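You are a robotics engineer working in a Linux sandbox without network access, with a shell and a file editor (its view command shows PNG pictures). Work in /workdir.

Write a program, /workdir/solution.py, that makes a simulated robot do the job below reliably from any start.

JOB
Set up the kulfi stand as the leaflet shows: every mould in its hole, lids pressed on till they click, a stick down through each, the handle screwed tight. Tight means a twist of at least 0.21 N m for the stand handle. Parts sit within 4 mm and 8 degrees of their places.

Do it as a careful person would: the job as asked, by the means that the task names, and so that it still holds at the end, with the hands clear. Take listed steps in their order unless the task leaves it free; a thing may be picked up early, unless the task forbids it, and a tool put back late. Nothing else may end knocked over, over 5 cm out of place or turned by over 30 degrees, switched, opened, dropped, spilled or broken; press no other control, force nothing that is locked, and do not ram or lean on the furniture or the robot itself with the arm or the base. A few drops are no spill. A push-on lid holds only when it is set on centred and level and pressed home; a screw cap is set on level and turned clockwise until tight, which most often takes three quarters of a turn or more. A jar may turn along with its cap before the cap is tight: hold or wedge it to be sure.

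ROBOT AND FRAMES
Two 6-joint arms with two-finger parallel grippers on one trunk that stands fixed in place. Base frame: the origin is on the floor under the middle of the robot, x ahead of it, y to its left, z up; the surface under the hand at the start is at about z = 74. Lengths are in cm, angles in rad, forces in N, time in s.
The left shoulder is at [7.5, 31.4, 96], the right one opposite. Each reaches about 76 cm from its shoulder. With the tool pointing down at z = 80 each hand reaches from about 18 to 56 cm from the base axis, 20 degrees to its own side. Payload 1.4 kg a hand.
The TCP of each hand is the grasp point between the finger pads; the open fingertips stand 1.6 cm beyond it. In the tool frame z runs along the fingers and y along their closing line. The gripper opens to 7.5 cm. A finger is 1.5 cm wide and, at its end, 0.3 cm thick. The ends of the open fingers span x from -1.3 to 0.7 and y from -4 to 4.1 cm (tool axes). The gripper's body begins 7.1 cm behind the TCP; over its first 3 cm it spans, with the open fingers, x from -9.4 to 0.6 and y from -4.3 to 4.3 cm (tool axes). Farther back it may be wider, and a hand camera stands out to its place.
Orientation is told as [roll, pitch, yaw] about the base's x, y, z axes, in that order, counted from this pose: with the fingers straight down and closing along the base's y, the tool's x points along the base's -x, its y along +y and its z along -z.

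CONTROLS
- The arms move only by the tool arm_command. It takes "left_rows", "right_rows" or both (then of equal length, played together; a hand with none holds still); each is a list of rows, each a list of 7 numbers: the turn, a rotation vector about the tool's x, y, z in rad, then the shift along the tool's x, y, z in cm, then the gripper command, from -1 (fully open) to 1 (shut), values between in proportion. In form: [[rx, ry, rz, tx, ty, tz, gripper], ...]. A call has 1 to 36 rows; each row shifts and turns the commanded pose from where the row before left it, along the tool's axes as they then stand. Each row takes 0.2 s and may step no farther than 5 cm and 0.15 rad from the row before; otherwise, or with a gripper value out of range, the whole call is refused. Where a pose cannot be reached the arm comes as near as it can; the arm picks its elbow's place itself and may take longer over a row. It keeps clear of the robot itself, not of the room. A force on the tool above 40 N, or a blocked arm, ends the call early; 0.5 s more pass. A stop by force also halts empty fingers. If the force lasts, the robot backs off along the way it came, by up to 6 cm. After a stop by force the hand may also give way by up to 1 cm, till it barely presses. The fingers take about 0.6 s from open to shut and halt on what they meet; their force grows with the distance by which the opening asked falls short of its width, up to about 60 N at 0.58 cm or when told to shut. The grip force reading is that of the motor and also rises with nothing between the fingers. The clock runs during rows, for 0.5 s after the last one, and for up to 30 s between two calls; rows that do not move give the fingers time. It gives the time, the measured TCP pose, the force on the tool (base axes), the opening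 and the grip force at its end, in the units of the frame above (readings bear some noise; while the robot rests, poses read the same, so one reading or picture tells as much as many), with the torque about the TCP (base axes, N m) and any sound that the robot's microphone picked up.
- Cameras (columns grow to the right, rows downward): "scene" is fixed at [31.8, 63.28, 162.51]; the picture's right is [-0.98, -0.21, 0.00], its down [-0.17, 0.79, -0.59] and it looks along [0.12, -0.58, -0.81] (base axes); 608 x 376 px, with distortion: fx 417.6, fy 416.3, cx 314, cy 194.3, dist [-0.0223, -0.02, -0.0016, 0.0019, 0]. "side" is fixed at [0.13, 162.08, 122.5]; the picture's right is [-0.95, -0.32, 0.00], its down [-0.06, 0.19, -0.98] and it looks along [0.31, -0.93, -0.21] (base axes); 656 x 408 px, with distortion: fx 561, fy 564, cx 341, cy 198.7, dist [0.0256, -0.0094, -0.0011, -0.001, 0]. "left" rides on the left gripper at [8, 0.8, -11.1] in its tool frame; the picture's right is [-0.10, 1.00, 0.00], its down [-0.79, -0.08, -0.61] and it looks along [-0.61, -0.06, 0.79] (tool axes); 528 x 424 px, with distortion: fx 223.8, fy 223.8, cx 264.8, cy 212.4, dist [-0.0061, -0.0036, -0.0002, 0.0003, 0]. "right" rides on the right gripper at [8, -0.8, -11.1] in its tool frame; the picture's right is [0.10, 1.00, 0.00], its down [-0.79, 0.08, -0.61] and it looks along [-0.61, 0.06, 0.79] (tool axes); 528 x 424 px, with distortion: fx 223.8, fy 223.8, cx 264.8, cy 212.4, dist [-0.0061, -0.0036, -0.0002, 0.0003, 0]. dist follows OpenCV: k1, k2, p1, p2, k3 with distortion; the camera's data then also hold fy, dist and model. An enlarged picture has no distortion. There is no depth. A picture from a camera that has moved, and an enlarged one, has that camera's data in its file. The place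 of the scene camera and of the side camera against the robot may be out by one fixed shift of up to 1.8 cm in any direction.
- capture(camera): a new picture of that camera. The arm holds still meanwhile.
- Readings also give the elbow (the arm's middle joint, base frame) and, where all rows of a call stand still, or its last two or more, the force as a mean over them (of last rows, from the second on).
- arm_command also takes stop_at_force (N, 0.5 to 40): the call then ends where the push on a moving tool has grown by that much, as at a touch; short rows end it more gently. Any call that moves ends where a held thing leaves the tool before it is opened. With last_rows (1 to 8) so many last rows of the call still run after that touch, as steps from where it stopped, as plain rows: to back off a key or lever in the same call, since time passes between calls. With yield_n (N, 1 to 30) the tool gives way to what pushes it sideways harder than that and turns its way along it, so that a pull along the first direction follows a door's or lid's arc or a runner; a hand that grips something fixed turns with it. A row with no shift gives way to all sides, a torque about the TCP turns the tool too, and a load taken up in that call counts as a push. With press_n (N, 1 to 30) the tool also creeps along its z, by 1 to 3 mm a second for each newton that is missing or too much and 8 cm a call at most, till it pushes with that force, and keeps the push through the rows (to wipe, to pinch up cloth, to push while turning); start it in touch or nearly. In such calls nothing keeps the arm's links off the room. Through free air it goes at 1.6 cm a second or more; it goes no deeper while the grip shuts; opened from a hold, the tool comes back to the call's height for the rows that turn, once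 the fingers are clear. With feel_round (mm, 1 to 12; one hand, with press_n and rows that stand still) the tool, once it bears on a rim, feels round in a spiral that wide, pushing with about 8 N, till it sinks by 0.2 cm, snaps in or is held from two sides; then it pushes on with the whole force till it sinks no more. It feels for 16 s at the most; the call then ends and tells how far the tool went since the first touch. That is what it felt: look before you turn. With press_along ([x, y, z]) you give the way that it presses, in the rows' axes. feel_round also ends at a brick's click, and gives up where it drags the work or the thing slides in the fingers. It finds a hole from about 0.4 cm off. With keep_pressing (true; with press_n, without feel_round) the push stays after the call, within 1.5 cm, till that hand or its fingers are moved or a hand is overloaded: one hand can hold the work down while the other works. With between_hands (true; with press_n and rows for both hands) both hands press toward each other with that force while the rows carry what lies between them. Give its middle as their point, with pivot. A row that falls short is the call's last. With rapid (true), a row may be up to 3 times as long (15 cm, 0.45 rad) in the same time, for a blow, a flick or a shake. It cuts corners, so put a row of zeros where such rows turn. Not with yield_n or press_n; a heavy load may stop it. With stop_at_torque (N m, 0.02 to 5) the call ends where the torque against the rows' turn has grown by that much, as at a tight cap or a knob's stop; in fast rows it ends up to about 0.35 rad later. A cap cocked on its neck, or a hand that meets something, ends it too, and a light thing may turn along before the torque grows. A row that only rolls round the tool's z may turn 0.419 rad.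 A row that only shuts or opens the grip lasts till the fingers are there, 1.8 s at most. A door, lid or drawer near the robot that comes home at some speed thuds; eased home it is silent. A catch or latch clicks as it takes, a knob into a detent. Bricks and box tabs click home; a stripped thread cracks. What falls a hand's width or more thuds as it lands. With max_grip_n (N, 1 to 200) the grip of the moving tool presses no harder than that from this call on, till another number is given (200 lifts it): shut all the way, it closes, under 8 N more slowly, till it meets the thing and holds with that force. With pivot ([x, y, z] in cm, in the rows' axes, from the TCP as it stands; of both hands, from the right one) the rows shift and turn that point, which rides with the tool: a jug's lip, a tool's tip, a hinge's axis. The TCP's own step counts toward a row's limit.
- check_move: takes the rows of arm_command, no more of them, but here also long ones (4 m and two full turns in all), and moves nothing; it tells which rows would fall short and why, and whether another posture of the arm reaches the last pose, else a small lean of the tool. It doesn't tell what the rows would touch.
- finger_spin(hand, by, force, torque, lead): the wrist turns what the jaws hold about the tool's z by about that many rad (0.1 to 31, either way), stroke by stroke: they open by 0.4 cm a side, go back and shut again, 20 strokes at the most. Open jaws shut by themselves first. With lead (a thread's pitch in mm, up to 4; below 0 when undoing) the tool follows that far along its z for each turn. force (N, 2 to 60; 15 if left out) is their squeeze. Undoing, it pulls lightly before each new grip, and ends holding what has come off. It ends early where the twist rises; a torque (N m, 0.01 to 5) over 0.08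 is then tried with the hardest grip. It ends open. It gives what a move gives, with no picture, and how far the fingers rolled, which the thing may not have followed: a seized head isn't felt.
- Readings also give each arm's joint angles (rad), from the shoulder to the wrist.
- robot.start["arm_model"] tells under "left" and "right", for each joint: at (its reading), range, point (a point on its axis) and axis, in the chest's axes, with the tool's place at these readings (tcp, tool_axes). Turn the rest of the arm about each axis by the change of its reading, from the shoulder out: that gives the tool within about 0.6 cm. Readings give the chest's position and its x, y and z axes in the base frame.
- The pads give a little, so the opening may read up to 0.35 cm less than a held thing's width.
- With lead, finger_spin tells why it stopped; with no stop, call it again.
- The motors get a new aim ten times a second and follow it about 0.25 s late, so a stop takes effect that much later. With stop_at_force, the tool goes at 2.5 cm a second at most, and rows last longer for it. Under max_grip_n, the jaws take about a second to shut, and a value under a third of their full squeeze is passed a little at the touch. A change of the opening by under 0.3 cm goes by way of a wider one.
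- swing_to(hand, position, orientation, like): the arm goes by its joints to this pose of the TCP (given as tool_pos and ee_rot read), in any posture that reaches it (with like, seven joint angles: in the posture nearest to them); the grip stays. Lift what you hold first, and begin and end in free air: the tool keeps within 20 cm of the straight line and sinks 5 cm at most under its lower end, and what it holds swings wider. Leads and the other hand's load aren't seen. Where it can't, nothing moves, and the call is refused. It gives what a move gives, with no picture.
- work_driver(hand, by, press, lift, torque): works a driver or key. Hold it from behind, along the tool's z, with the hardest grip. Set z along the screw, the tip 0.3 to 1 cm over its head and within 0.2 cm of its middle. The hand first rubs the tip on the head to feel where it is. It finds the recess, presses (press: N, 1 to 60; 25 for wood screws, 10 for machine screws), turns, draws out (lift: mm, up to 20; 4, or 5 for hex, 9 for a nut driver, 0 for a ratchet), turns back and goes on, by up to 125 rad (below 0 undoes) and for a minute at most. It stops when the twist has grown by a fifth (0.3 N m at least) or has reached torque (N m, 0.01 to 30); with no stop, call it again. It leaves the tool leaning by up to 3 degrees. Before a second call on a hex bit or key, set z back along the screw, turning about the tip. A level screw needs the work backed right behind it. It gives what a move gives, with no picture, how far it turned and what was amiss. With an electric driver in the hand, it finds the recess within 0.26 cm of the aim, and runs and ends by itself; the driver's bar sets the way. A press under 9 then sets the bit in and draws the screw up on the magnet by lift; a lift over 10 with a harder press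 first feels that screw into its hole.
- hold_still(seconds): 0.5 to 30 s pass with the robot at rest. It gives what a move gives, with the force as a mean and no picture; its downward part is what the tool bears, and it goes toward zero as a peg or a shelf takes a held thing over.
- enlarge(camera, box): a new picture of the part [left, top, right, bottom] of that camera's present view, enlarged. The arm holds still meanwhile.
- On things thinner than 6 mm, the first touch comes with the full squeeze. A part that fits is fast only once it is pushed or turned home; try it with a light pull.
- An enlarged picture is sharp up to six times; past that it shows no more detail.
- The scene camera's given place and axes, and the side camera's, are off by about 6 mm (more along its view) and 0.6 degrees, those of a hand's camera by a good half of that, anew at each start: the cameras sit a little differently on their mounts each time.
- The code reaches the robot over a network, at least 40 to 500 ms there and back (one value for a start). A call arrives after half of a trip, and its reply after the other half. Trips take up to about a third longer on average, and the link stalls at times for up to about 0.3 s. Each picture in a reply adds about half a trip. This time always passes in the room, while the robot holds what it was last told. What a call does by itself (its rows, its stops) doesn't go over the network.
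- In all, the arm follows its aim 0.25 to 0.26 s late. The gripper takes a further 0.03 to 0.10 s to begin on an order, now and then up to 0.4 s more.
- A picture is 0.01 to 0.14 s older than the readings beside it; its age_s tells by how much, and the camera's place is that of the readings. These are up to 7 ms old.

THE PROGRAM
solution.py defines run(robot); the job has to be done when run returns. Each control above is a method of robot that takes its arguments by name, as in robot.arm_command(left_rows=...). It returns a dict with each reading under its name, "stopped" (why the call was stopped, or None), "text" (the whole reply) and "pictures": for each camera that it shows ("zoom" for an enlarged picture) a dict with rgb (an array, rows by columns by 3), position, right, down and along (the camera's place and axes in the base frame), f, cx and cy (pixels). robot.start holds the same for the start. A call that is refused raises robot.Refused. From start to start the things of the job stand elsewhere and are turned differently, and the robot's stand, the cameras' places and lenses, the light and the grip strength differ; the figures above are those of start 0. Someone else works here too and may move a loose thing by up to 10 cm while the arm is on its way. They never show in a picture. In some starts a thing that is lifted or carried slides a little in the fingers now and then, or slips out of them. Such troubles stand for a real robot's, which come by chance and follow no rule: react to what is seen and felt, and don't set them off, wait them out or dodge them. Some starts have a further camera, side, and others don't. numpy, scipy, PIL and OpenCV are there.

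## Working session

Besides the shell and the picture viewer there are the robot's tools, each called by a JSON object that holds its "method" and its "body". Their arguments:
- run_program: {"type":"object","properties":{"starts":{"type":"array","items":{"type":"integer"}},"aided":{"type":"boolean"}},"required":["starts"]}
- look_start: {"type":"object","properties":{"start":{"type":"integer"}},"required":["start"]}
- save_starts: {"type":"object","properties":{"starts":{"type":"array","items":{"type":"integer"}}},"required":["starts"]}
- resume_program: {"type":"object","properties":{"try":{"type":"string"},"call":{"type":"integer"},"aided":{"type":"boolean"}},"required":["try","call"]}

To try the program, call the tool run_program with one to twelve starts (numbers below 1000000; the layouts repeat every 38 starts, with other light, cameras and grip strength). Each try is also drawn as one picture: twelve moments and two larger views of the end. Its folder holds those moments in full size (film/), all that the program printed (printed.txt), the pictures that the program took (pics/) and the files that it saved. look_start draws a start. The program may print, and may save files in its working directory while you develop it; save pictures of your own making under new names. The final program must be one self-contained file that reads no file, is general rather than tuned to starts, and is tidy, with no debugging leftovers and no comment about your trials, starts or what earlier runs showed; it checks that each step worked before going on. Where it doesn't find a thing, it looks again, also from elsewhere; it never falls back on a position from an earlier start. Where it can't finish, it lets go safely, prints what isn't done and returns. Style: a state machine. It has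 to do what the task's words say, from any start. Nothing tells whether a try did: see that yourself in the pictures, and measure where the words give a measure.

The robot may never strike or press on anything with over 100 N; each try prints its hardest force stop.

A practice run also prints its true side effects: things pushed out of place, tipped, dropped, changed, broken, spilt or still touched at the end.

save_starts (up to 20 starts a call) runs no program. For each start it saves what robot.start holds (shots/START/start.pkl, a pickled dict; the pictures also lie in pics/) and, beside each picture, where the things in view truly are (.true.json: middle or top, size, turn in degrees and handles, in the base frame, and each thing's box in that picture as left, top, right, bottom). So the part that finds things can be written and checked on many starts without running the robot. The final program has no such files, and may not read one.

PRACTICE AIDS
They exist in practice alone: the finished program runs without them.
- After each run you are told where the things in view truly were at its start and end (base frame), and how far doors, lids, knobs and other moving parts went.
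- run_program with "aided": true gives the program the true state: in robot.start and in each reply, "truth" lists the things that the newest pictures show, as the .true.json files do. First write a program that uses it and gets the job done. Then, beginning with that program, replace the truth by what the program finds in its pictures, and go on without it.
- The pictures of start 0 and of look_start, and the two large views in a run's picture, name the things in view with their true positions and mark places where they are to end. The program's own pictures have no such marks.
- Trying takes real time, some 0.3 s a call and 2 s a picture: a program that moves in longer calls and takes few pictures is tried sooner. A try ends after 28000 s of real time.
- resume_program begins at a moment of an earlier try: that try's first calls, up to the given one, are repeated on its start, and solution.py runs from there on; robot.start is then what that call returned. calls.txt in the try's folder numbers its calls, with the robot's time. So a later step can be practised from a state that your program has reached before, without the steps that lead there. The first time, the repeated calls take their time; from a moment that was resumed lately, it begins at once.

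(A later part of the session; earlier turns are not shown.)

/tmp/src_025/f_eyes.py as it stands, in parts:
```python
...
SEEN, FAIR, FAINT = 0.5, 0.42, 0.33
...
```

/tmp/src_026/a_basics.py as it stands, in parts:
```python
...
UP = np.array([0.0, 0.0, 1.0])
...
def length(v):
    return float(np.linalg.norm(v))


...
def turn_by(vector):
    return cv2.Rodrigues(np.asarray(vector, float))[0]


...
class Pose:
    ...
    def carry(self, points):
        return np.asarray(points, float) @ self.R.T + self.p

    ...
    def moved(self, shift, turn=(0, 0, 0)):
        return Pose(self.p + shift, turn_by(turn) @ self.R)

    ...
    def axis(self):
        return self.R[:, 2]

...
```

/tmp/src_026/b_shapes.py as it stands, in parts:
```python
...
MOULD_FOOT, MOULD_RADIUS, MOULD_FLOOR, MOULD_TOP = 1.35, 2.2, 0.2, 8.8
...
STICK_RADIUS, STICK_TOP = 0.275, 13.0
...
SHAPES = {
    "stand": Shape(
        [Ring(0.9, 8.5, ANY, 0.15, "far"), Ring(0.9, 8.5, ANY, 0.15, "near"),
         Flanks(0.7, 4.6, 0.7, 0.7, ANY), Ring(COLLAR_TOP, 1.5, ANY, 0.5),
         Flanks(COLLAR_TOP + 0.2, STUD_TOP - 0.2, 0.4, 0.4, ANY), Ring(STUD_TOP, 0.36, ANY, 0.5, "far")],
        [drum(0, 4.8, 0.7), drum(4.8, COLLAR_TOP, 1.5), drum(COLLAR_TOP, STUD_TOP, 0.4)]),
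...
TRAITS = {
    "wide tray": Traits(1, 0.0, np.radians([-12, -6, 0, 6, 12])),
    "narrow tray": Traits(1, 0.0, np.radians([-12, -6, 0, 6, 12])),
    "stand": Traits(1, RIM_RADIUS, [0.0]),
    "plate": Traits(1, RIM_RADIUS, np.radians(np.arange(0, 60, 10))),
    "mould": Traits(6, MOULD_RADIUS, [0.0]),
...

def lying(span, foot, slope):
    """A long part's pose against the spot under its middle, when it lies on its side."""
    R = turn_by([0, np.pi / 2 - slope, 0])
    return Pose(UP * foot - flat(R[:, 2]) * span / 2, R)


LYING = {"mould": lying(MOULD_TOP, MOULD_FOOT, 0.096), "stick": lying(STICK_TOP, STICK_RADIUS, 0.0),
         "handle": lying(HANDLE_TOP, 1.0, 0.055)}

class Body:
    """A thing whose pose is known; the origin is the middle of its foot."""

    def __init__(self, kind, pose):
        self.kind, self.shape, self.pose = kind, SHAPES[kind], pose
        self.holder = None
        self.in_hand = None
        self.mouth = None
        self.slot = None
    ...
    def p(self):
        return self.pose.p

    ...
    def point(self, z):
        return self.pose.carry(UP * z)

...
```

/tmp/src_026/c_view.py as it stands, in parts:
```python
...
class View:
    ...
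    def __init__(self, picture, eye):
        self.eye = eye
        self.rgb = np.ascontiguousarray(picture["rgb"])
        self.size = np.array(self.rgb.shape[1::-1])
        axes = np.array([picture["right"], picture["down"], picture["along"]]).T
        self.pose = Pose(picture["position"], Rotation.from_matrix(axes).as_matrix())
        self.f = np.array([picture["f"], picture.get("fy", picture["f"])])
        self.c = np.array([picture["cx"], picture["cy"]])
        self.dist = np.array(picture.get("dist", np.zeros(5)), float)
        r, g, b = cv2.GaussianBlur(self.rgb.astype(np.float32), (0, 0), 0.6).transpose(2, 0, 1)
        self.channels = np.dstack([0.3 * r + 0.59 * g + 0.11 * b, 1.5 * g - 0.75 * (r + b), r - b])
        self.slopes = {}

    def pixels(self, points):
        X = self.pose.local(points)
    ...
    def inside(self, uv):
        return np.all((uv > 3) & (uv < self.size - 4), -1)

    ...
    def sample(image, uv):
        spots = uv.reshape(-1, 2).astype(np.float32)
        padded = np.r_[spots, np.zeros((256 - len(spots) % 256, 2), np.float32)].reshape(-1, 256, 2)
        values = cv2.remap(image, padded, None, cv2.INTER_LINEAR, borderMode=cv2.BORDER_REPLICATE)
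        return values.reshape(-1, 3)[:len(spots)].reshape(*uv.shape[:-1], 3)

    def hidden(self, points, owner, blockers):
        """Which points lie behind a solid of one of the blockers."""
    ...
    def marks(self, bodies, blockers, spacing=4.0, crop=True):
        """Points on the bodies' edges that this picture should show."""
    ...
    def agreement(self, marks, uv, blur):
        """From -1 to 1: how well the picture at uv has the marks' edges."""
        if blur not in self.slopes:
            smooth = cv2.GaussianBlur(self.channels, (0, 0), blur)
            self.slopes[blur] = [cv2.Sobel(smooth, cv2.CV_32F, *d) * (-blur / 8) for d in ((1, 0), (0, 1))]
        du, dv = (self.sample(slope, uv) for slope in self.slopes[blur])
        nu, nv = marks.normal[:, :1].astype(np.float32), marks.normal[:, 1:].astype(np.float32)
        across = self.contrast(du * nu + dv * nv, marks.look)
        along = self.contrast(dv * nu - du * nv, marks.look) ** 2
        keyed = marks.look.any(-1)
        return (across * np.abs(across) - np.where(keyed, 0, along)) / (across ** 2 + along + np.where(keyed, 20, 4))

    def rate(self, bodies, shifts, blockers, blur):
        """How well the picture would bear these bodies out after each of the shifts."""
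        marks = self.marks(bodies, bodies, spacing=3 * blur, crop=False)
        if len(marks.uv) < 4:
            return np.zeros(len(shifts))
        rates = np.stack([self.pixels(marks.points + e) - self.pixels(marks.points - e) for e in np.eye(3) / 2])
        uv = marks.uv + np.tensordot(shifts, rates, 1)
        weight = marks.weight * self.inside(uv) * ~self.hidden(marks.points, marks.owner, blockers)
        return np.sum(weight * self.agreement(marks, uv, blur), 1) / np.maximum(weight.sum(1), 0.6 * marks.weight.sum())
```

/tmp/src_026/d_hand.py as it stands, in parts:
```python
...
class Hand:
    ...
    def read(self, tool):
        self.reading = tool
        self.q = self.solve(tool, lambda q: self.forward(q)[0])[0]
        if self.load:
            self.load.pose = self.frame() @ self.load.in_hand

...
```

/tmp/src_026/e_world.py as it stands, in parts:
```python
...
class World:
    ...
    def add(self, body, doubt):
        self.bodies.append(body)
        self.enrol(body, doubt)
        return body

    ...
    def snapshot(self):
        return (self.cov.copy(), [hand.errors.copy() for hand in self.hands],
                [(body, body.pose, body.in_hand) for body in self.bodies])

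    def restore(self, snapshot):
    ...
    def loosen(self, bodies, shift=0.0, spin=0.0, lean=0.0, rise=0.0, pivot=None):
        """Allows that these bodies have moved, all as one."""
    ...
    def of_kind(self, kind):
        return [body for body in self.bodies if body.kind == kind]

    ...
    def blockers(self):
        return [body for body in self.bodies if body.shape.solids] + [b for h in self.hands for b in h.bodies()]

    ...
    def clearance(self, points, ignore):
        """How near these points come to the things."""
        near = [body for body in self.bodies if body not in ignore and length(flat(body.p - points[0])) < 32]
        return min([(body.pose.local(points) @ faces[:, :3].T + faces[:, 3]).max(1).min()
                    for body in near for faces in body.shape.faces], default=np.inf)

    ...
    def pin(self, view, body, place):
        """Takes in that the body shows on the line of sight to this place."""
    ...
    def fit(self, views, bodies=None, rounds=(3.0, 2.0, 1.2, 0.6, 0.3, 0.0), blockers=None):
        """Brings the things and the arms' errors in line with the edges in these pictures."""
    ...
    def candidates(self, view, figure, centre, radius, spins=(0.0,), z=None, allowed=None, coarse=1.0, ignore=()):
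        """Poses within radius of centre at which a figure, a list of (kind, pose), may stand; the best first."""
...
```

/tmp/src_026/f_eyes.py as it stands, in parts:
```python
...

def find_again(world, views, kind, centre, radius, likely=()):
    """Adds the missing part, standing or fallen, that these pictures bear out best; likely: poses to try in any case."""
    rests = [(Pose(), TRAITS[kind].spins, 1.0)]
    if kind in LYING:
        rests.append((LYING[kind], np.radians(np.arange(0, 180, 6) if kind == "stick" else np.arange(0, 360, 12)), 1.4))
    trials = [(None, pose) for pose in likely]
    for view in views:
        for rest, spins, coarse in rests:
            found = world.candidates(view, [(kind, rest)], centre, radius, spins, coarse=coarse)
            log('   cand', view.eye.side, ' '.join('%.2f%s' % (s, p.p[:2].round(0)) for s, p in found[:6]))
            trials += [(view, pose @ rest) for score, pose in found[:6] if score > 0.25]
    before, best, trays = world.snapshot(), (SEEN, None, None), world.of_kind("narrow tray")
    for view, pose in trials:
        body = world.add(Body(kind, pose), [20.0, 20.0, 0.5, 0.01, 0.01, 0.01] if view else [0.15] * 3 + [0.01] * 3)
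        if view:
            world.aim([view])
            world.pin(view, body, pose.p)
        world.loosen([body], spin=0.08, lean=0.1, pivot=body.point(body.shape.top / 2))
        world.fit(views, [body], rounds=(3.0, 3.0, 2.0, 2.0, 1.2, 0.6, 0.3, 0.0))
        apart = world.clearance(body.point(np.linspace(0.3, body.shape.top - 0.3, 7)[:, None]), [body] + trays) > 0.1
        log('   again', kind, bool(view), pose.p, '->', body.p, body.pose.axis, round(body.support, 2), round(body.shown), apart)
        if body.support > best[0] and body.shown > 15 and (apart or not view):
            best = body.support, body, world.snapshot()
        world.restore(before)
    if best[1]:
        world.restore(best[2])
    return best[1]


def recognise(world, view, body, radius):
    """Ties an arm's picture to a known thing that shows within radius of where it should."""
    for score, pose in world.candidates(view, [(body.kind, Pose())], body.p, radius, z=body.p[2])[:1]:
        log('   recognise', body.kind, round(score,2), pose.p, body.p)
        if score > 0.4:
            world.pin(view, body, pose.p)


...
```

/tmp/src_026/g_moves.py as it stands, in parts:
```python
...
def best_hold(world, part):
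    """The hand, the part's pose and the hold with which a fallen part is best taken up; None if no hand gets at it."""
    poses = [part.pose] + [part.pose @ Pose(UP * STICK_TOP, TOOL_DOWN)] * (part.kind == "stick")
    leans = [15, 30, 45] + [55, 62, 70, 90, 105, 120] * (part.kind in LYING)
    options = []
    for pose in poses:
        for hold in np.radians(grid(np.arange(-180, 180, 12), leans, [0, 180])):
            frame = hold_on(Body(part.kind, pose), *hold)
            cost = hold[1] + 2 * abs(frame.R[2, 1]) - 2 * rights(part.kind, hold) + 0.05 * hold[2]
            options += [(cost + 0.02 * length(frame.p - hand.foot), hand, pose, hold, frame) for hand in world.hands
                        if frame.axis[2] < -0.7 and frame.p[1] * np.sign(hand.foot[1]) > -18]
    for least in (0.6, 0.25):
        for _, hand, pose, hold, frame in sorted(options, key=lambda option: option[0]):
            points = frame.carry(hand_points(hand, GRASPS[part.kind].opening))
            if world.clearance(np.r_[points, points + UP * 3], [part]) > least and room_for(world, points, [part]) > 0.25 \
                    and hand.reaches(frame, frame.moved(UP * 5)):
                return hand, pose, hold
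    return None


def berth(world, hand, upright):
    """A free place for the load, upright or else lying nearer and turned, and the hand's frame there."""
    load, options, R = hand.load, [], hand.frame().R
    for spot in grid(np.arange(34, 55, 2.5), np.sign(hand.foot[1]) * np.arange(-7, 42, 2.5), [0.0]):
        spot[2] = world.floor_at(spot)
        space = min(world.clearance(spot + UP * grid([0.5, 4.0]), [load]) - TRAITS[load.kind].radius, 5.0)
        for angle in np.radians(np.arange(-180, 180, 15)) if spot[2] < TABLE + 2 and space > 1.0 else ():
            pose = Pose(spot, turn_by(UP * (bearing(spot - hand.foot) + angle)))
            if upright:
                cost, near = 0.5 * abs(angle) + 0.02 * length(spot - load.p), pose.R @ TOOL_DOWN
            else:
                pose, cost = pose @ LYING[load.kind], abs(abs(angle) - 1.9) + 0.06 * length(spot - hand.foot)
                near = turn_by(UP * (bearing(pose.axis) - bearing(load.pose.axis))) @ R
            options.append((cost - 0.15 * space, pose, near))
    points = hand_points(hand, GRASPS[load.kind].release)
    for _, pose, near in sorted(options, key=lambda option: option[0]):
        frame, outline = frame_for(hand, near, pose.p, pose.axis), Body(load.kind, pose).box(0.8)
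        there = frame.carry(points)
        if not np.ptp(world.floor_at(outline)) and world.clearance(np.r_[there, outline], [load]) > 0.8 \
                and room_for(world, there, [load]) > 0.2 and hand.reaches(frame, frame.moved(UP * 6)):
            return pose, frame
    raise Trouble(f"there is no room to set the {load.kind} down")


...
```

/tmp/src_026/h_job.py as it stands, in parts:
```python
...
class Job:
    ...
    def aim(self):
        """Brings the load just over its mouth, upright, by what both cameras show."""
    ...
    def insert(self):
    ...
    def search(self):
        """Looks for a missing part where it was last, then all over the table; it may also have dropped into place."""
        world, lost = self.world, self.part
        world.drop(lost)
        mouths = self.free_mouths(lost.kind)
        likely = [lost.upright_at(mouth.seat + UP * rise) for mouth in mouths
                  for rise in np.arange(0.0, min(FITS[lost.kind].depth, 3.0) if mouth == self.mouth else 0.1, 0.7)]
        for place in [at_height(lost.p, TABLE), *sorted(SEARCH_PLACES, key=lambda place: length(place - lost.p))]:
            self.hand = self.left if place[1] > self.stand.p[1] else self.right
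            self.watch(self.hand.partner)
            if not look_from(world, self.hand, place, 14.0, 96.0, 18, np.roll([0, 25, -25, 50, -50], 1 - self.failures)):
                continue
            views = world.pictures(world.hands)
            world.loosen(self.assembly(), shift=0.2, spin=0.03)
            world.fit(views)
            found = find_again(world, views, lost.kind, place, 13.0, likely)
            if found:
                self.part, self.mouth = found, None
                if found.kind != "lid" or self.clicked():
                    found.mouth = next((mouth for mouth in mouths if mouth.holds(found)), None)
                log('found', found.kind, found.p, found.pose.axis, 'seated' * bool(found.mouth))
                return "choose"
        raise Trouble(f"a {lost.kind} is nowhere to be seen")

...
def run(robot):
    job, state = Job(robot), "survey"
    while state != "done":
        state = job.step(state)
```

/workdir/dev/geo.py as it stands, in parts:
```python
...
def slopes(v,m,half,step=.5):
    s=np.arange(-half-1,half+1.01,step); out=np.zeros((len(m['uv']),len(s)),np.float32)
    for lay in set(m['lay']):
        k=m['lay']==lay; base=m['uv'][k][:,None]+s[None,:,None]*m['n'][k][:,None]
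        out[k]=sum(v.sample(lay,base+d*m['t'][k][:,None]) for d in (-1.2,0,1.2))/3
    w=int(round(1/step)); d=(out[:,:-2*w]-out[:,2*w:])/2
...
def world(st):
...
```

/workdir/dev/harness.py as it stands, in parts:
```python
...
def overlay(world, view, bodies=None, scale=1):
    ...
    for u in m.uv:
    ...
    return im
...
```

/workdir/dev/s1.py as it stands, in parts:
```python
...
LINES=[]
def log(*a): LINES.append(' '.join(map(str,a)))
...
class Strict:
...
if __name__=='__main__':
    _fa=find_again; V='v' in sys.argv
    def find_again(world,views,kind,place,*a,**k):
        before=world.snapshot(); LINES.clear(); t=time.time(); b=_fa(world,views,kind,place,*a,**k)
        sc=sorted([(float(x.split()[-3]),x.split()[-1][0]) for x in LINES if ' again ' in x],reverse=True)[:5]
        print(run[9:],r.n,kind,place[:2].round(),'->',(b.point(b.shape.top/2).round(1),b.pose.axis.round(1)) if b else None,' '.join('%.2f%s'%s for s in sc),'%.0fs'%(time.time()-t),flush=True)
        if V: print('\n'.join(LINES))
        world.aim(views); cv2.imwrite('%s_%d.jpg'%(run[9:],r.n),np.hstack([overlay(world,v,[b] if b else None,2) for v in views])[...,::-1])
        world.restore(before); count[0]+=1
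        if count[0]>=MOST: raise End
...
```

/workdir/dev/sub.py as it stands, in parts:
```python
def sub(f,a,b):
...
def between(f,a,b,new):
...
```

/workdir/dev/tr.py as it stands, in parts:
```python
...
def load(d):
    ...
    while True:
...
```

```bash
cd /workdir && export OMP_NUM_THREADS=1 && cat > /tmp/edit3.py <<'EOF'
import sys; sys.path.insert(0,'dev')
from sub import *
f='c_view.py'
sub(f,'''        self.slopes = {}

''','''        self.heeded, self.slopes = np.ones(self.rgb.shape, np.float32), {}

    def mute(self, marks):
        """Leaves the edges at these marks out of all later ratings."""
        for u, v in marks.uv.round().astype(int).tolist():
            cv2.circle(self.heeded, (u, v), 2, (0, 0, 0), -1)
        self.slopes = {}

''')
sub(f,'''            smooth = cv2.GaussianBlur(self.channels, (0, 0), blur)
            self.slopes[blur] = [cv2.Sobel(smooth, cv2.CV_32F, *d) * (-blur / 8) for d in ((1, 0), (0, 1))]
''','''            sharp = [cv2.Sobel(self.channels, cv2.CV_32F, *d) * self.heeded for d in ((1, 0), (0, 1))]
            self.slopes[blur] = [cv2.GaussianBlur(slope, (0, 0), blur) * (-blur / 8) for slope in sharp]
''')
between('f_eyes.py','def find_again(','def recognise(','''def find_again(world, views, kind, centre, radius, likely=()):
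    """Adds the missing part, standing or fallen, that best explains the edges which no known thing explains."""
    rests = [(Pose(), TRAITS[kind].spins, 1.0)]
    if kind in LYING:
        rests.append((LYING[kind], np.radians(np.arange(0, 180, 6) if kind == "stick" else np.arange(0, 360, 12)), 1.4))
    trials = [(None, pose, 0.0) for pose in likely]
    for view in views:
        view.mute(view.marks(world.bodies, world.blockers(), spacing=1.0))
        for rest, spins, coarse in rests:
            found = world.candidates(view, [(kind, rest)], centre, radius, spins, coarse=coarse)
            log('   cand', view.eye.side, ' '.join('%.2f%s' % (s, p.p[:2].round(0)) for s, p in found[:6]))
            trials += [(view, pose @ rest, rise) for score, pose in found[:4] if score > 0.2 for rise in (0.0, 1.3, 2.6)]
    before, best = world.snapshot(), (SEEN, None, None)
    for view, pose, rise in trials:
        body = world.add(Body(kind, pose.moved(UP * rise)), [20.0 if view else 0.15] * 2 + [0.4 if view else 0.15] + [0.01] * 3)
        if view:
            world.pin(view, body, pose.p)
        world.loosen([body], spin=0.08, lean=0.1, pivot=body.point(body.shape.top / 2))
        world.fit(views, [body], rounds=(3.0, 3.0, 2.0, 2.0, 1.2, 0.6, 0.3, 0.0))
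        apart = world.clearance(body.point(np.linspace(0.3, body.shape.top - 0.3, 7)[:, None]), [body] + world.of_kind("narrow tray")) > 0.1
        log('   again', kind, bool(view), rise, pose.p, '->', body.p, body.pose.axis, round(body.support, 2), round(body.shown), apart)
        if body.support > best[0] and body.shown > 15:
            best = body.support, body, world.snapshot()
        world.restore(before)
    if best[1]:
        world.restore(best[2])
    return best[1]


''')
EOF
python /tmp/edit3.py; (MOST=2 python dev/s1.py 026_start{33,34,35,36,37,38} > /tmp/a.txt 2>&1 & MOST=2 python dev/s1.py 026_start{39,40,41,42,43,44} > /tmp/b.txt 2>&1; wait); cat /tmp/a.txt /tmp/b.txt | sed 's/array//g'
```

```text
33 75 mould [36. 29.] -> None 0.44T 0.42T 0.41F 0.39T 0.32T 10s
33 143 lid [45. -3.] -> (([46. , -8.1, 77.3]), ([-0.,  0.,  1.])) 0.55T 0.54T 0.53T 0.47T 0.45T 2s
33 223 stick [37.  1.] -> None 0.40F 0.38F 0.34F 0.33T 0.30T 7s
33 226 stick [35.  6.] -> (([35.7, -1.6, 75.5]), ([ 0.8,  0.6, -0. ])) 0.63T 0.52T 0.44T 0.37F 0.36T 8s
34 76 mould [37. 27.] -> (([36.6, 29. , 79.5]), ([0., 0., 1.])) 0.55T 0.40T 0.40T 0.38T 0.34T 10s
34 137 lid [ 44. -14.] -> (([ 42.7, -19.6,  76.2]), ([0., 0., 1.])) 0.75T 0.75T 0.75T 0.73T 0.61T 2s
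34 203 stick [43.  5.] -> (([51.2,  4.3, 74.4]), ([ 0.5,  0.9, -0. ])) 0.85T 0.85T 0.84T 0.78T 0.59T 9s
34 297 handle [44.  1.] -> (([41.9, -6.5, 77.8]), ([ 0.1, -1. ,  0.1])) 0.51T 0.51T 0.50T 0.48T 0.45T 10s
35 45 plate [43.  2.] -> (([45.8, -2.2, 77. ]), ([-0.1,  0.2,  1. ])) 0.71T 0.71T 0.33T 0.33F 0.31F 7s
35 48 plate [35.  6.] -> None 0.31F 0.29F 0.23T 0.23T 0.23T 6s
36 67 mould [39. 17.] -> (([37.3, 21.4, 79.6]), ([ 0., -0.,  1.])) 0.61T 0.61T 0.51T 0.43T 0.43T 10s
36 127 lid [ 40. -20.] -> (([ 36. , -25.3,  76.2]), ([ 0., -0.,  1.])) 0.71T 0.71T 0.71T 0.70T 0.65T 2s
36 201 stick [49. 14.] -> (([51. , 11.5, 74.5]), ([-0.1,  1. ,  0. ])) 0.83T 0.63T 0.48T 0.42T 0.41T 7s
36 293 handle [41.  5.] -> None 0.35F 0.31F 0.28F 0.25T 0.25F 11s
36 296 handle [35.  6.] -> None 0.49T 0.48T 0.47T 0.47T 0.47T 11s
37 67 mould [42. 17.] -> (([45.1, 10.9, 75.8]), ([0.4, 0.9, 0.1])) 0.75T 0.67T 0.58T 0.55T 0.44T 9s
37 128 lid [41. 11.] -> (([43.7,  6.3, 80.5]), ([-0., -0.,  1.])) 0.57T 0.56T 0.36T 0.26T 0.24T 1s
37 205 stick [48.  9.] -> (([53.2,  8.2, 74.4]), ([ 0.5,  0.9, -0. ])) 0.83T 0.79T 0.77T 0.77T 0.62T 8s
37 326 handle [52. -2.] -> None 0.43T 0.41F 0.40T 0.34F 0.34F 9s
38 50 plate [ 53. -20.] -> (([ 52.4, -24.6,  76.1]), ([ 0., -0.,  1.])) 0.79T 0.79T 0.65T 0.52T 0.23T 7s
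38 135 lid [ 46. -17.] -> (([ 45.1, -21.5,  76.3]), ([ 0., -0.,  1.])) 0.75T 0.75T 0.69T 0.44T 0.36T 2s
38 197 stick [40.  1.] -> (([49.3,  3.1, 74.4]), ([ 0.5,  0.9, -0. ])) 0.63T 0.63T 0.52T 0.43T 0.39T 7s
39 76 mould [35. 29.] -> None 0.43T 0.42T 0.42T 0.37T 0.37T 9s
39 79 mould [35. 24.] -> None 0.45T 0.44T 0.34T 0.32T 0.31T 10s
39 139 lid [ 45. -12.] -> (([ 43.6, -18.4,  76.2]), ([0., 0., 1.])) 0.73T 0.72T 0.71T 0.55T 0.41T 2s
39 207 stick [40.  2.] -> (([49.3,  2.5, 74.5]), ([ 0.6,  0.8, -0. ])) 0.83T 0.83T 0.81T 0.67T 0.64T 8s
39 279 handle [53. -6.] -> None 0.41T 0.37T 0.36T 0.36T 0.35T 9s
40 114 lid [43.  3.] -> (([46.3, -1.1, 74.9]), ([ 0.1, -0. ,  1. ])) 0.69T 0.67T 0.64T 0.21F 0.17T 1s
41 68 mould [39. 27.] -> (([36.9, 30.1, 79.6]), ([0., 0., 1.])) 0.51T 0.46T 0.42T 0.42T 0.41T 10s
41 124 lid [ 37. -21.] -> (([ 33.1, -25.1,  76.1]), ([ 0., -0.,  1.])) 0.71T 0.70T 0.63T 0.50T 0.44T 2s
41 185 stick [49. 14.] -> (([49.3, 12.3, 74.3]), ([ 0.4,  0.9, -0. ])) 0.71T 0.71T 0.52T 0.51T 0.46T 7s
41 341 handle [40.  4.] -> None 0.34F 0.32F 0.25T 0.24T 0.23F 10s
41 344 handle [35.  6.] -> None 0.45T 0.45T 0.44T 0.44T 0.43T 11s
42 72 mould [40. 18.] -> None 0.46T 0.45T 0.40T 0.39T 0.34T 9s
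42 75 mould [35. 24.] -> None 0.46T 0.44T 0.41T 0.41T 0.37T 9s
42 138 lid [43. -6.] -> None 0.39T 0.39T 0.37F 0.36T 0.29T 2s
42 141 lid [ 35. -12.] -> None 0.35T 0.31T 0.31T 0.24F 0.22T 2s
42 357 stick [47. 11.] -> (([49.4, 11.3, 74.3]), ([ 0.2,  1. , -0. ])) 0.79T 0.79T 0.63T 0.53T 0.53T 8s
43 67 mould [38. 12.] -> (([36.9, 18.1, 78.5]), ([-0., -0.,  1.])) 0.60T 0.60T 0.56T 0.46T 0.44T 9s
43 126 lid [45. -4.] -> None 0.47F 0.42T 0.33T 0.23F 0.16F 2s
43 129 lid [ 52. -12.] -> None 0.45F 0.43T 0.30T 0.20F 0.17F 1s
43 386 handle [40.  6.] -> None 0.41T 0.38T 0.29T 0.28T 0.26T 9s
43 389 handle [35.  6.] -> None 0.49T 0.47T 0.46T 0.46T 0.44T 10s
44 67 mould [39. 14.] -> None 0.49T 0.49T 0.38T 0.34T 0.33T 9s
44 71 mould [35.  6.] -> None 0.50T 0.44T 0.41T 0.40T 0.40T 9s
44 130 lid [ 35. -32.] -> (([ 42.5, -29.2,  76.2]), ([-0., -0.,  1.])) 0.65T 0.65T 0.62T 0.49T 0.41T 2s
44 216 stick [41.  5.] -> (([40.9,  3.5, 79.9]), ([ 0.4,  0.9, -0. ])) 0.58F 0.52F 0.52F 0.51T 0.51T 8s
44 285 handle [46.  2.] -> (([44.4, -3.8, 76.4]), ([-1., -0.,  0.])) 0.51T 0.44T 0.42T 0.41T 0.37T 10s
```

```bash
cd /tmp/s1 && python - <<'EOF'
import cv2,numpy as np
def crop(n,boxes):
    im=cv2.imread(n+'.jpg'); return [im[y:y+400,x:x+500] for x,y in boxes]
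R=[np.hstack(crop(n,b)) for n,b in (('start37_67',[(250,80),(1056+250,80)]),('start42_75',[(250,80),(1056+250,80)]),('start39_76',[(250,80),(1056+250,80)]),('start42_138',[(250,80),(1056+250,80)]),('start44_67',[(250,80),(1056+250,80)]),('start41_344',[(250,80),(1056+250,80)]))]
cv2.imwrite('/tmp/m.png',np.vstack([np.hstack(R[i:i+2]) for i in (0,2,4)]))
EOF
```

```text
[ WARN:0@0.008] global loadsave.cpp:275 findDecoder imread_('start37_67.jpg'): can't open/read file: check file path/integrity
Traceback (most recent call last):
  File "<stdin>", line 4, in <module>
  File "<stdin>", line 3, in crop
TypeError: 'NoneType' object is not subscriptable
```

View /tmp/m.png

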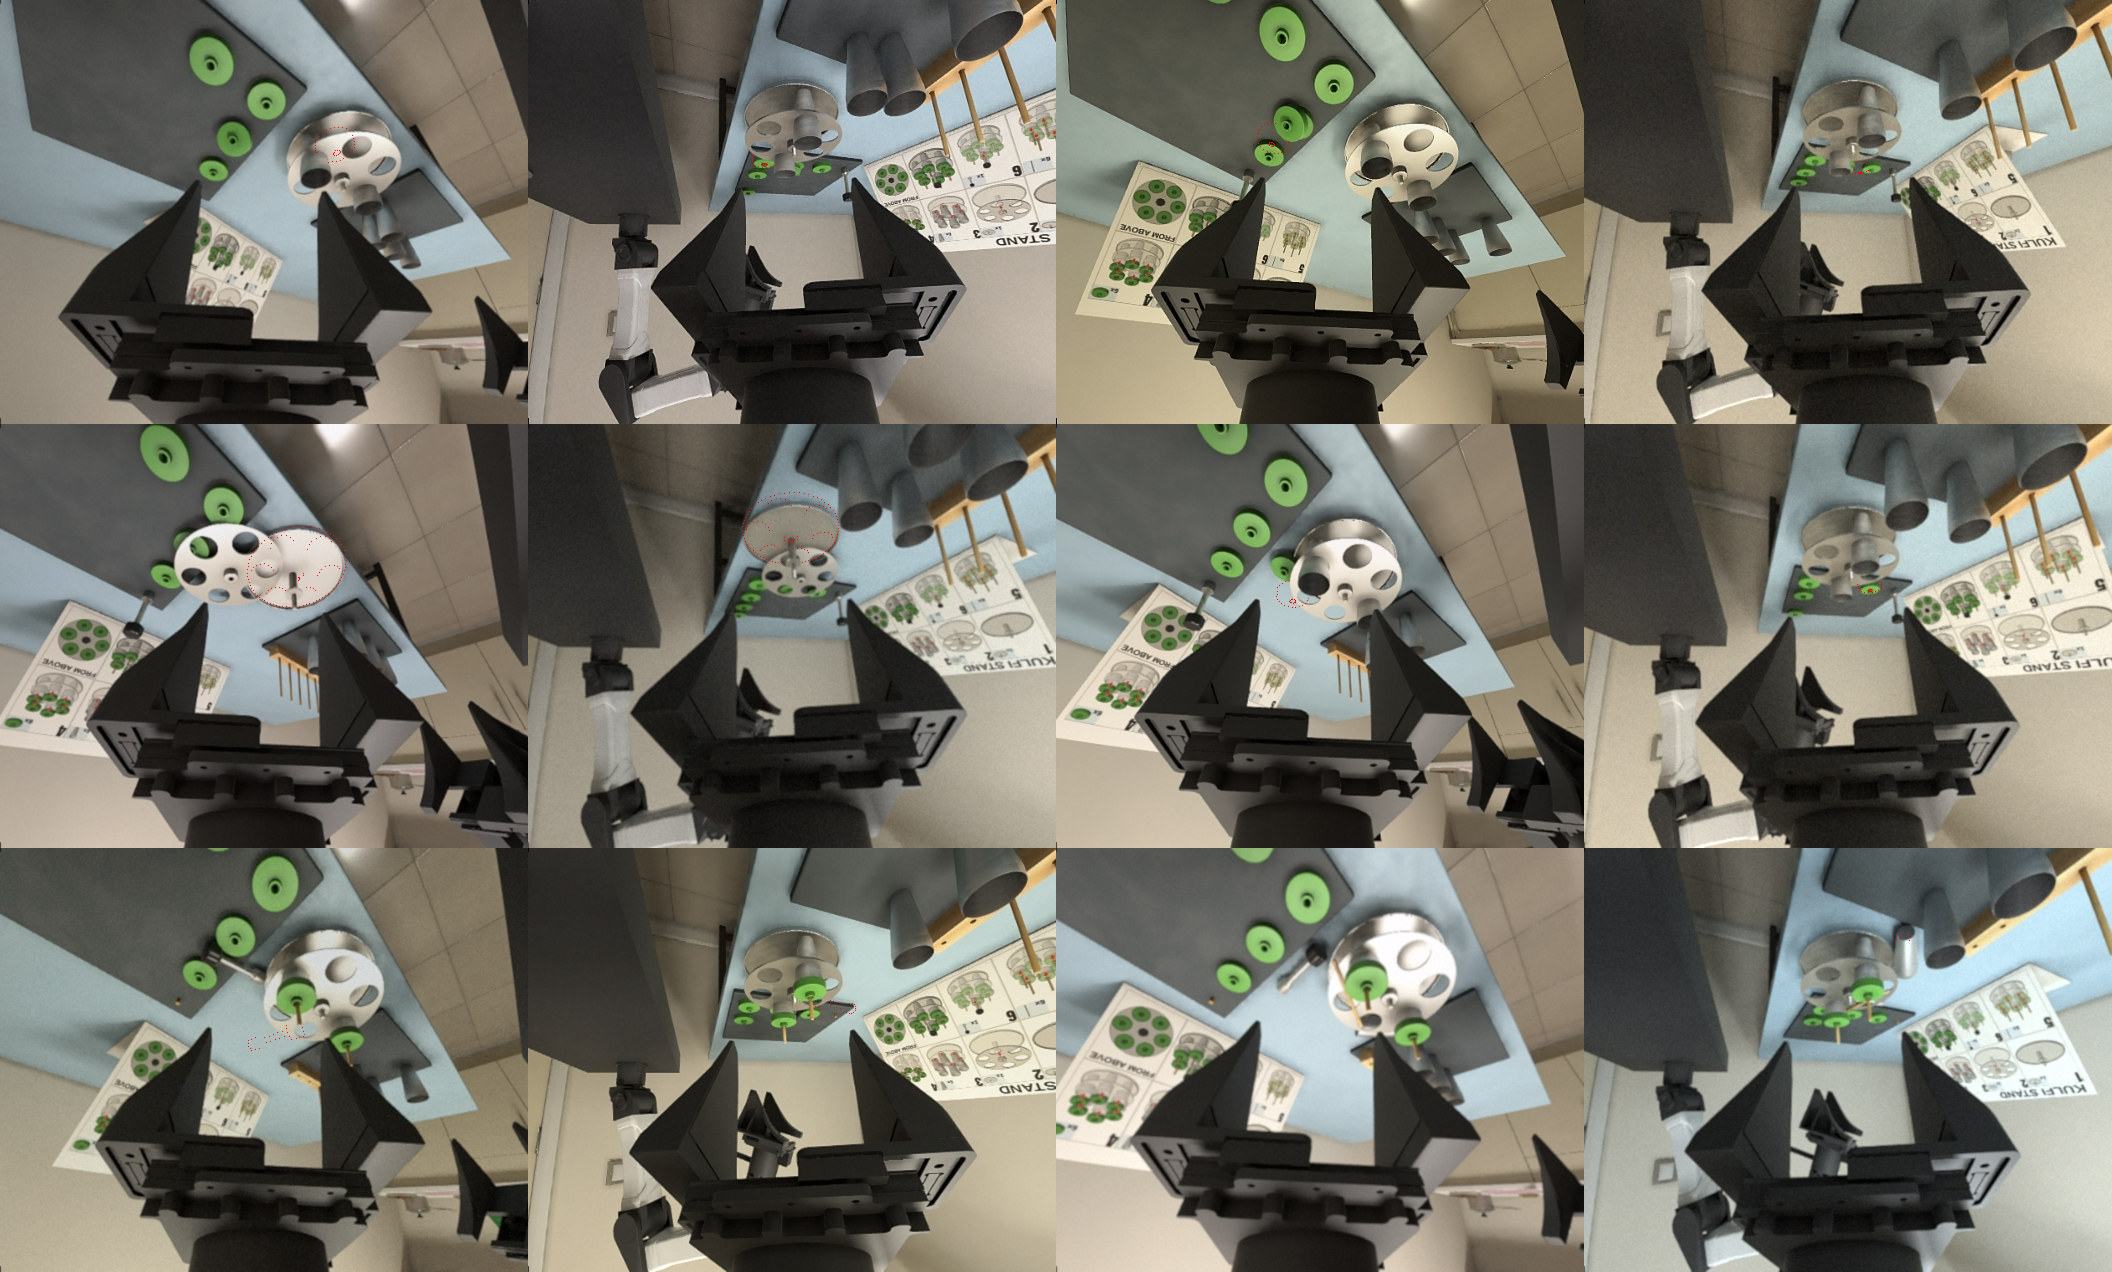

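```bash
cd /tmp/s1 && python - <<'EOF'
import cv2,numpy as np
def crop(n,boxes):
    im=cv2.imread(n+'.jpg'); return [im[y:y+400,x:x+450] for x,y in boxes]
R=[np.hstack(crop(n,[(300,60),(1056+300,60)])) for n in ('37_67','42_75','39_76','44_67')]
cv2.imwrite('/tmp/m.png',np.vstack([np.hstack(R[i:i+2]) for i in (0,2)]))
EOF
```

```text
(no output)
```

View /tmp/m.png

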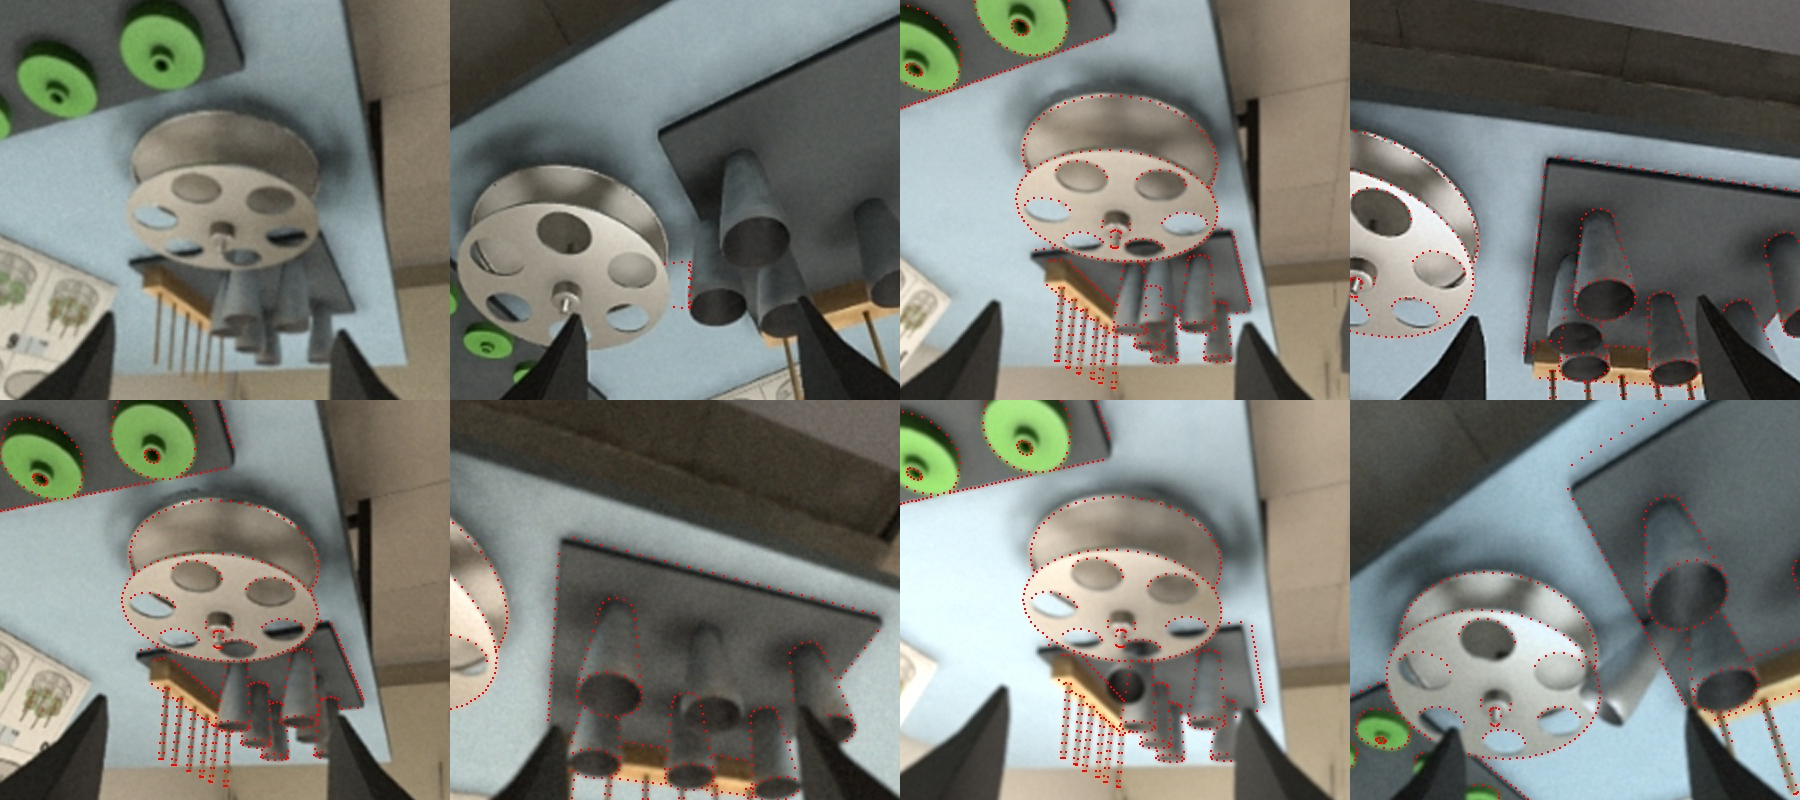

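```bash
cd /workdir && export OMP_NUM_THREADS=1 && cat > /tmp/edit4.py <<'EOF'
import sys; sys.path.insert(0,'dev')
from sub import *
f='c_view.py'
sub(f,'''        weight = marks.weight * self.inside(uv) * ~self.hidden(marks.points, marks.owner, blockers)
''','''        weight = marks.weight * self.inside(uv) * ~self.hidden(marks.points, marks.owner, blockers)
        weight = weight * self.sample(self.heeded, uv)[..., 0]
''')
between('b_shapes.py','def lying(span','class Body:','''SLOPES = {"mould": 0.096, "stick": 0.0, "handle": 0.055}  # of the long parts' axes, when they lie on their sides
FOOT_RADII = {"mould": MOULD_FOOT, "stick": STICK_RADIUS, "handle": 1.0}


def lying(kind, slope=None):
    """A long part's pose against the spot under its middle, when it lies on its side or leans at this slope."""
    R = turn_by([0, np.pi / 2 - (slope or SLOPES[kind]), 0])
    return Pose((UP * FOOT_RADII[kind] - [SHAPES[kind].top / 2, 0, 0]) * R[0, 2], R)


''')
between('f_eyes.py','def find_again(','def recognise(','''def sighting(world, wide, views, kind, centre, likely):
    """The score and pose of the missing part, upright or fallen, that best explains edges which nothing else does."""
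    for view in (wide, *views):
        view.mute(view.marks(world.bodies, world.blockers(), spacing=1.0))
    rests = [(Pose(), TRAITS[kind].spins, 1.0)]
    if kind in SLOPES:
        rests += [(lying(kind, slope), np.radians(np.arange(0, 360, 7 if kind == "stick" else 12)), 1.4)
                  for slope in (None, 0.6, 1.1)]
    trials = [(pose, None) for pose in likely]
    for rest, spins, coarse in rests:
        found = world.candidates(wide, [(kind, rest)], centre, 13.0, spins, coarse=coarse)
        log('   cand', ' '.join('%.2f%s' % (s, p.p[:2].round(0)) for s, p in found[:6]))
        trials += [((pose @ rest).moved(UP * rise), (pose @ rest).p) for score, pose in found[:4] if score > 0.2
                   for rise in (0.0, 1.3, 2.6)]
    before, sightings = world.snapshot(), [(0.0, None)]
    for pose, seen_at in trials:
        body = world.add(Body(kind, pose), [0.15] * 3 + [0.01] * 3 if seen_at is None else [20, 20, 0.4] + [0.01] * 3)
        if seen_at is not None:
            world.pin(wide, body, seen_at)
        world.loosen([body], spin=0.08, lean=0.1, pivot=body.point(body.shape.top / 2))
        world.fit(views, [body], rounds=(3.0, 3.0, 2.0, 2.0, 1.2, 0.6, 0.3, 0.0))
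        near, far = (view.rate([body], np.zeros((1, 3)), world.blockers(), 1.0)[0] for view in views)
        log('   again', kind, pose.p, '->', body.point(body.shape.top / 2), body.pose.axis, '%.2f %.2f %.2f' % (near, far, near + 0.3 * far))
        sightings.append((near + 0.3 * far, body.pose))
        world.restore(before)
    return sightings


''')
sub('g_moves.py','part.kind in LYING','part.kind in SLOPES')
sub('g_moves.py','pose @ LYING[load.kind]','pose @ lying(load.kind)')
sub('h_job.py','''            found = find_again(world, views, lost.kind, place, 13.0, likely)
''','''            views = sorted(views, key=lambda view: view.eye is not self.hand)
            found = sighting(world, views[0], views, lost.kind, place, likely)
''')
s=open('dev/s1.py').read(); i=s.index("    _fa=find_again"); j=s.index("    MOST=")
s=s[:i]+'''    _fa=sighting; V='v' in sys.argv
    def sighting(world,wide,views,kind,place,*a,**k):
        before=world.snapshot(); LINES.clear(); t=time.time(); S=sorted(_fa(world,wide,views,kind,place,*a,**k),key=lambda s:-s[0]); top=[]
        for sc,p in S:
            if p and all(length(p.carry(SHAPES[kind].middle)-q.carry(SHAPES[kind].middle))>2.5 or p.axis@q.axis<0.8 and not(kind=='stick' and p.axis@q.axis<-0.8) for _,q in top): top.append((sc,p))
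        print(run[9:],r.n,kind,place[:2].round(),' | '.join('%.2f %s%s'%(sc,p.carry(SHAPES[kind].middle).round(1),p.axis.round(1)+0) if i<2 else '%.2f'%sc for i,(sc,p) in enumerate(top[:3])),'%.0fs'%(time.time()-t),flush=True)
        if V: print('\\n'.join(LINES))
        world.aim(views); cv2.imwrite('%s_%d.jpg'%(run[9:],r.n),np.hstack([overlay(world,v,[Body(kind,top[0][1])] if top else None,2) for v in views])[...,::-1])
        world.restore(before); count[0]+=1
        if count[0]>=MOST: raise End
'''+s[j:]
open('dev/s1.py','w').write(s)
EOF
python /tmp/edit4.py; (MOST=2 timeout 560 python dev/s1.py 026_start{33,34,35,36,37,38} > /tmp/a.txt 2>&1 & MOST=2 timeout 560 python dev/s1.py 026_start{39,40,41,42,43,44} > /tmp/b.txt 2>&1; wait); cat /tmp/a.txt /tmp/b.txt | sed 's/  */ /g'
```

```text
33 75 mould [36. 29.] 0.56 [36.5 29.8 79.5][0. 0. 1.] | 0.51 [36.1 20.6 79.8][-0.4 0.1 0.9] | 0.48 8s
33 143 lid [45. -3.] 0.79 [46. -8.1 77.3][0. 0. 1.] | 0.35 [33.7 -7.2 77.4][0. 0. 1.] | 0.26 1s
33 223 stick [37. 1.] 0.89 [32.2 -4.5 79.2][-0.7 -0.5 0.5] | 0.81 [28.8 -7.1 81.1][-0.3 -0.3 0.9] | 0.68 12s
33 226 stick [35. 6.] 0.86 [32.1 -4.2 79.2][-0.7 -0.5 0.6] | 0.82 [31.5 -4.7 80.1][0.1 0. 1. ] | 0.78 12s
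34 76 mould [37. 27.] 0.70 [36.6 29. 79.5][0. 0. 1.] | 0.67 [48.1 28.1 77. ][-1. 0. 0.1] | 0.58 8s
34 137 lid [ 44. -14.] 1.02 [ 42.7 -19.6 76.2][0. 0. 1.] | 0.67 [ 40.7 -20.1 78.6][0.1 0. 1. ] | 0.36 1s
34 203 stick [43. 5.] 1.13 [51.2 4.2 74.4][-0.5 -0.9 0. ] | 0.90 [43.8 -1.4 82.5][-0.4 0.1 0.9] | 0.84 12s
34 297 handle [44. 1.] 0.66 [41.3 -6.2 77.9][ 0.1 -1. 0.1] | 0.66 [33.4 6.7 84.5][-0.1 -0.8 0.6] | 0.61 10s
35 45 plate [43. 2.] 1.03 [45.8 -2.2 77. ][-0.1 0.2 1. ] | 0.43 [39.4 6.1 74.8][0. 0. 1.] | 0.35 3s
35 48 plate [35. 6.] 0.46 [39.4 6.1 74.8][0. 0. 1.] | 0.36 [41.5 1.7 76.3][0.1 0. 1. ] | 0.32 3s
36 67 mould [39. 17.] 0.93 [37.4 21.4 79.6][0. 0. 1.] | 0.64 [39. 20.4 81.8][-0.7 0.3 0.6] | 0.64 9s
36 127 lid [ 40. -20.] 1.03 [ 36. -25.3 76.2][0. 0. 1.] | 0.67 [ 34.4 -25.3 78.7][0.1 0. 1. ] | 0.40 1s
36 201 stick [49. 14.] 1.01 [51. 11.5 74.5][ 0.1 -1. 0. ] | 0.89 [48.1 13.6 77.7][-0.5 -0.6 0.6] | 0.88 13s
36 293 handle [41. 5.] 0.92 [45.6 6.5 80.2][-0.7 -0.5 0.6] | 0.76 [30.7 2. 80. ][ 0.1 -0.4 0.9] | 0.65 9s
36 296 handle [35. 6.] 0.84 [42.8 4.2 83.1][-0.7 -0.5 0.6] | 0.67 [33.6 6.2 85.4][-0.4 -0.7 0.6] | 0.62 10s
37 67 mould [42. 17.] 0.97 [42.2 18.9 79.6][0. 0. 1.] | 0.85 [41.4 19.2 80. ][ 0.8 -0.2 0.5] | 0.76 10s
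37 128 lid [41. 11.] 0.83 [43.6 6.3 80.5][0. 0. 1.] | 0.59 [41.3 7.7 82.7][ 0. -0.1 1. ] | -0.02 1s
37 205 stick [48. 9.] 1.11 [53. 8.2 74.6][0.5 0.9 0. ] | 0.95 [51.3 11.9 77.8][-0.8 -0.3 0.6] | 0.91 14s
37 326 handle [52. -2.] 0.71 [52.5 -7.1 77.5][-1. -0.2 0.1] | 0.56 [45.4 -9.7 80. ][-0.4 -0.2 0.9] | 0.47 12s
38 50 plate [ 53. -20.] 1.12 [ 52.4 -24.6 76.1][0. 0. 1.] | 0.81 [ 50.8 -24.9 78.2][0.1 0. 1. ] | 0.33 4s
38 135 lid [ 46. -17.] 1.04 [ 45.2 -21.5 76.2][0. 0. 1.] | 0.58 [ 43. -22.1 78.8][0. 0. 1.] | 0.45 1s
38 197 stick [40. 1.] 0.79 [49.4 3. 74.4][0.5 0.9 0. ] | 0.79 [41.3 -3.4 82.5][-0.5 0. 0.9] | 0.77 15s
39 76 mould [35. 29.] 0.56 [34.1 30.4 79.6][0. 0. 1.] | 0.48 [34.8 40.6 76.9][-0.5 -0.9 0. ] | 0.47 8s
39 79 mould [35. 24.] 0.67 [45.8 20.6 78.6][-0.8 -0.2 0.6] | 0.62 [30.5 22. 77. ][ 0.1 -1. 0.1] | 0.61 8s
39 139 lid [ 45. -12.] 1.00 [ 43.2 -18.5 76.8][0. 0. 1.] | 0.37 [ 35.1 -16. 77.4][0. 0. 1.] | 0.34 1s
39 207 stick [40. 2.] 1.01 [49.3 2.5 74.4][0.6 0.8 0. ] | 0.91 [41.3 -3.4 82.5][-0.4 0. 0.9] | 0.89 12s
39 279 handle [53. -6.] 0.58 [ 51.4 -13. 76.5][-1. -0.1 0.1] | 0.58 [ 49.3 -13.1 78.8][-0.8 -0.2 0.6] | 0.56 9s
40 114 lid [43. 3.] 0.75 [46.3 -1.1 74.9][0.1 0. 1. ] | 0.68 [44.5 -2.2 77.4][0.1 0. 1. ] | 0.33 1s
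41 68 mould [39. 27.] 0.67 [36.9 30.1 79.6][0. 0. 1.] | 0.64 [27.5 28.6 75.6][ 0.1 -1. 0. ] | 0.59 8s
41 124 lid [ 37. -21.] 1.04 [ 33.1 -25.1 76.1][0. 0. 1.] | 0.44 [ 33. -17.2 77.3][0. 0. 1.] | 0.39 1s
41 185 stick [49. 14.] 0.89 [47.2 15. 77.6][-0.7 -0.5 0.6] | 0.88 [48.3 12.5 75.5][0.4 0.9 0. ] | 0.87 12s
41 341 handle [40. 4.] 0.76 [44.8 5.9 80.1][-0.7 -0.5 0.6] | 0.73 [42.1 4.2 83.1][-0.6 -0.6 0.5] | 0.65 10s
41 344 handle [35. 6.] 0.75 [46.1 6.8 79. ][-0.6 -0.5 0.6] | 0.69 [32.5 6. 85.5][-0.4 -0.7 0.6] | 0.63 10s
42 72 mould [40. 18.] 0.70 [38. 22.6 79.6][0. 0. 1.] | 0.53 [33. 13. 75.7][1. 0. 0.1] | 0.51 9s
42 75 mould [35. 24.] 0.63 [29.9 16.6 78. ][-1. 0. 0.1] | 0.61 [39.4 20.1 79.8][0.8 0.1 0.6] | 0.58 8s
42 138 lid [43. -6.] 0.52 [ 42.4 -11. 78.5][0. 0. 1.] | 0.41 [ 44. -10.5 76.2][0. 0. 1.] | 0.41 1s
42 141 lid [ 35. -12.] 0.46 [ 36. -18.1 77.4][0. 0. 1.] | 0.38 [ 35.8 -10.2 77.4][0. 0. 1.] | 0.35 1s
42 357 stick [47. 11.] 0.93 [49.8 12.5 74.1][0.1 1. 0.1] | 0.92 [46.7 14. 77.9][-0.6 -0.5 0.6] | 0.83 12s
43 67 mould [38. 12.] 0.93 [36.9 18. 78.4][0. 0. 1.] | 0.72 [38.7 17.6 76.7][ 1. -0.2 0.1] | 0.70 10s
43 126 lid [45. -4.] 0.66 [43.6 -9.9 76.5][0. 0. 1.] | 0.59 [ 42.2 -10.3 78.5][0. 0. 1.] | 0.46 1s
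43 129 lid [ 52. -12.] 0.64 [43.5 -9.7 76.4][0. 0. 1.] | 0.64 [ 42.1 -10.6 78.9][0. 0. 1.] | 0.44 1s
43 386 handle [40. 6.] 0.77 [38.7 -1.8 79.8][-0.1 -0.5 0.9] | 0.72 [34.9 7.9 84.3][-0.4 -0.7 0.6] | 0.58 12s
43 389 handle [35. 6.] 0.75 [38.7 -1.5 78.7][-0.1 -0.5 0.9] | 0.66 [34.8 7. 82.8][-0.3 -0.8 0.6] | 0.60 13s
44 67 mould [39. 14.] 0.70 [42.7 16.8 76.9][ 0.5 -0.8 0. ] | 0.59 [36.9 11.2 82.9][-0.8 -0.2 0.6] | 0.51 12s
44 71 mould [35. 6.] 0.60 [25.5 6.3 80.3][0. 0.8 0.6] | 0.58 [25.9 7. 77.1][0.1 1. 0.1] | 0.55 11s
44 130 lid [ 35. -32.] 1.01 [ 42.5 -29.2 76.2][0. 0. 1.] | 0.69 [ 39.8 -30.3 78.6][0. 0. 1.] | 0.46 1s
44 216 stick [41. 5.] 0.75 [40.7 3.3 80.1][-0.4 -0.9 0. ] | 0.69 [40.2 5. 83.3][-0.5 -0.7 0.6] | 0.66 19s
44 285 handle [46. 2.] 0.75 [38.8 -4.1 78.8][-0.3 -0.3 0.9] | 0.68 [44.4 -3.8 76.4][-1. 0. 0.] | 0.64 14s
```

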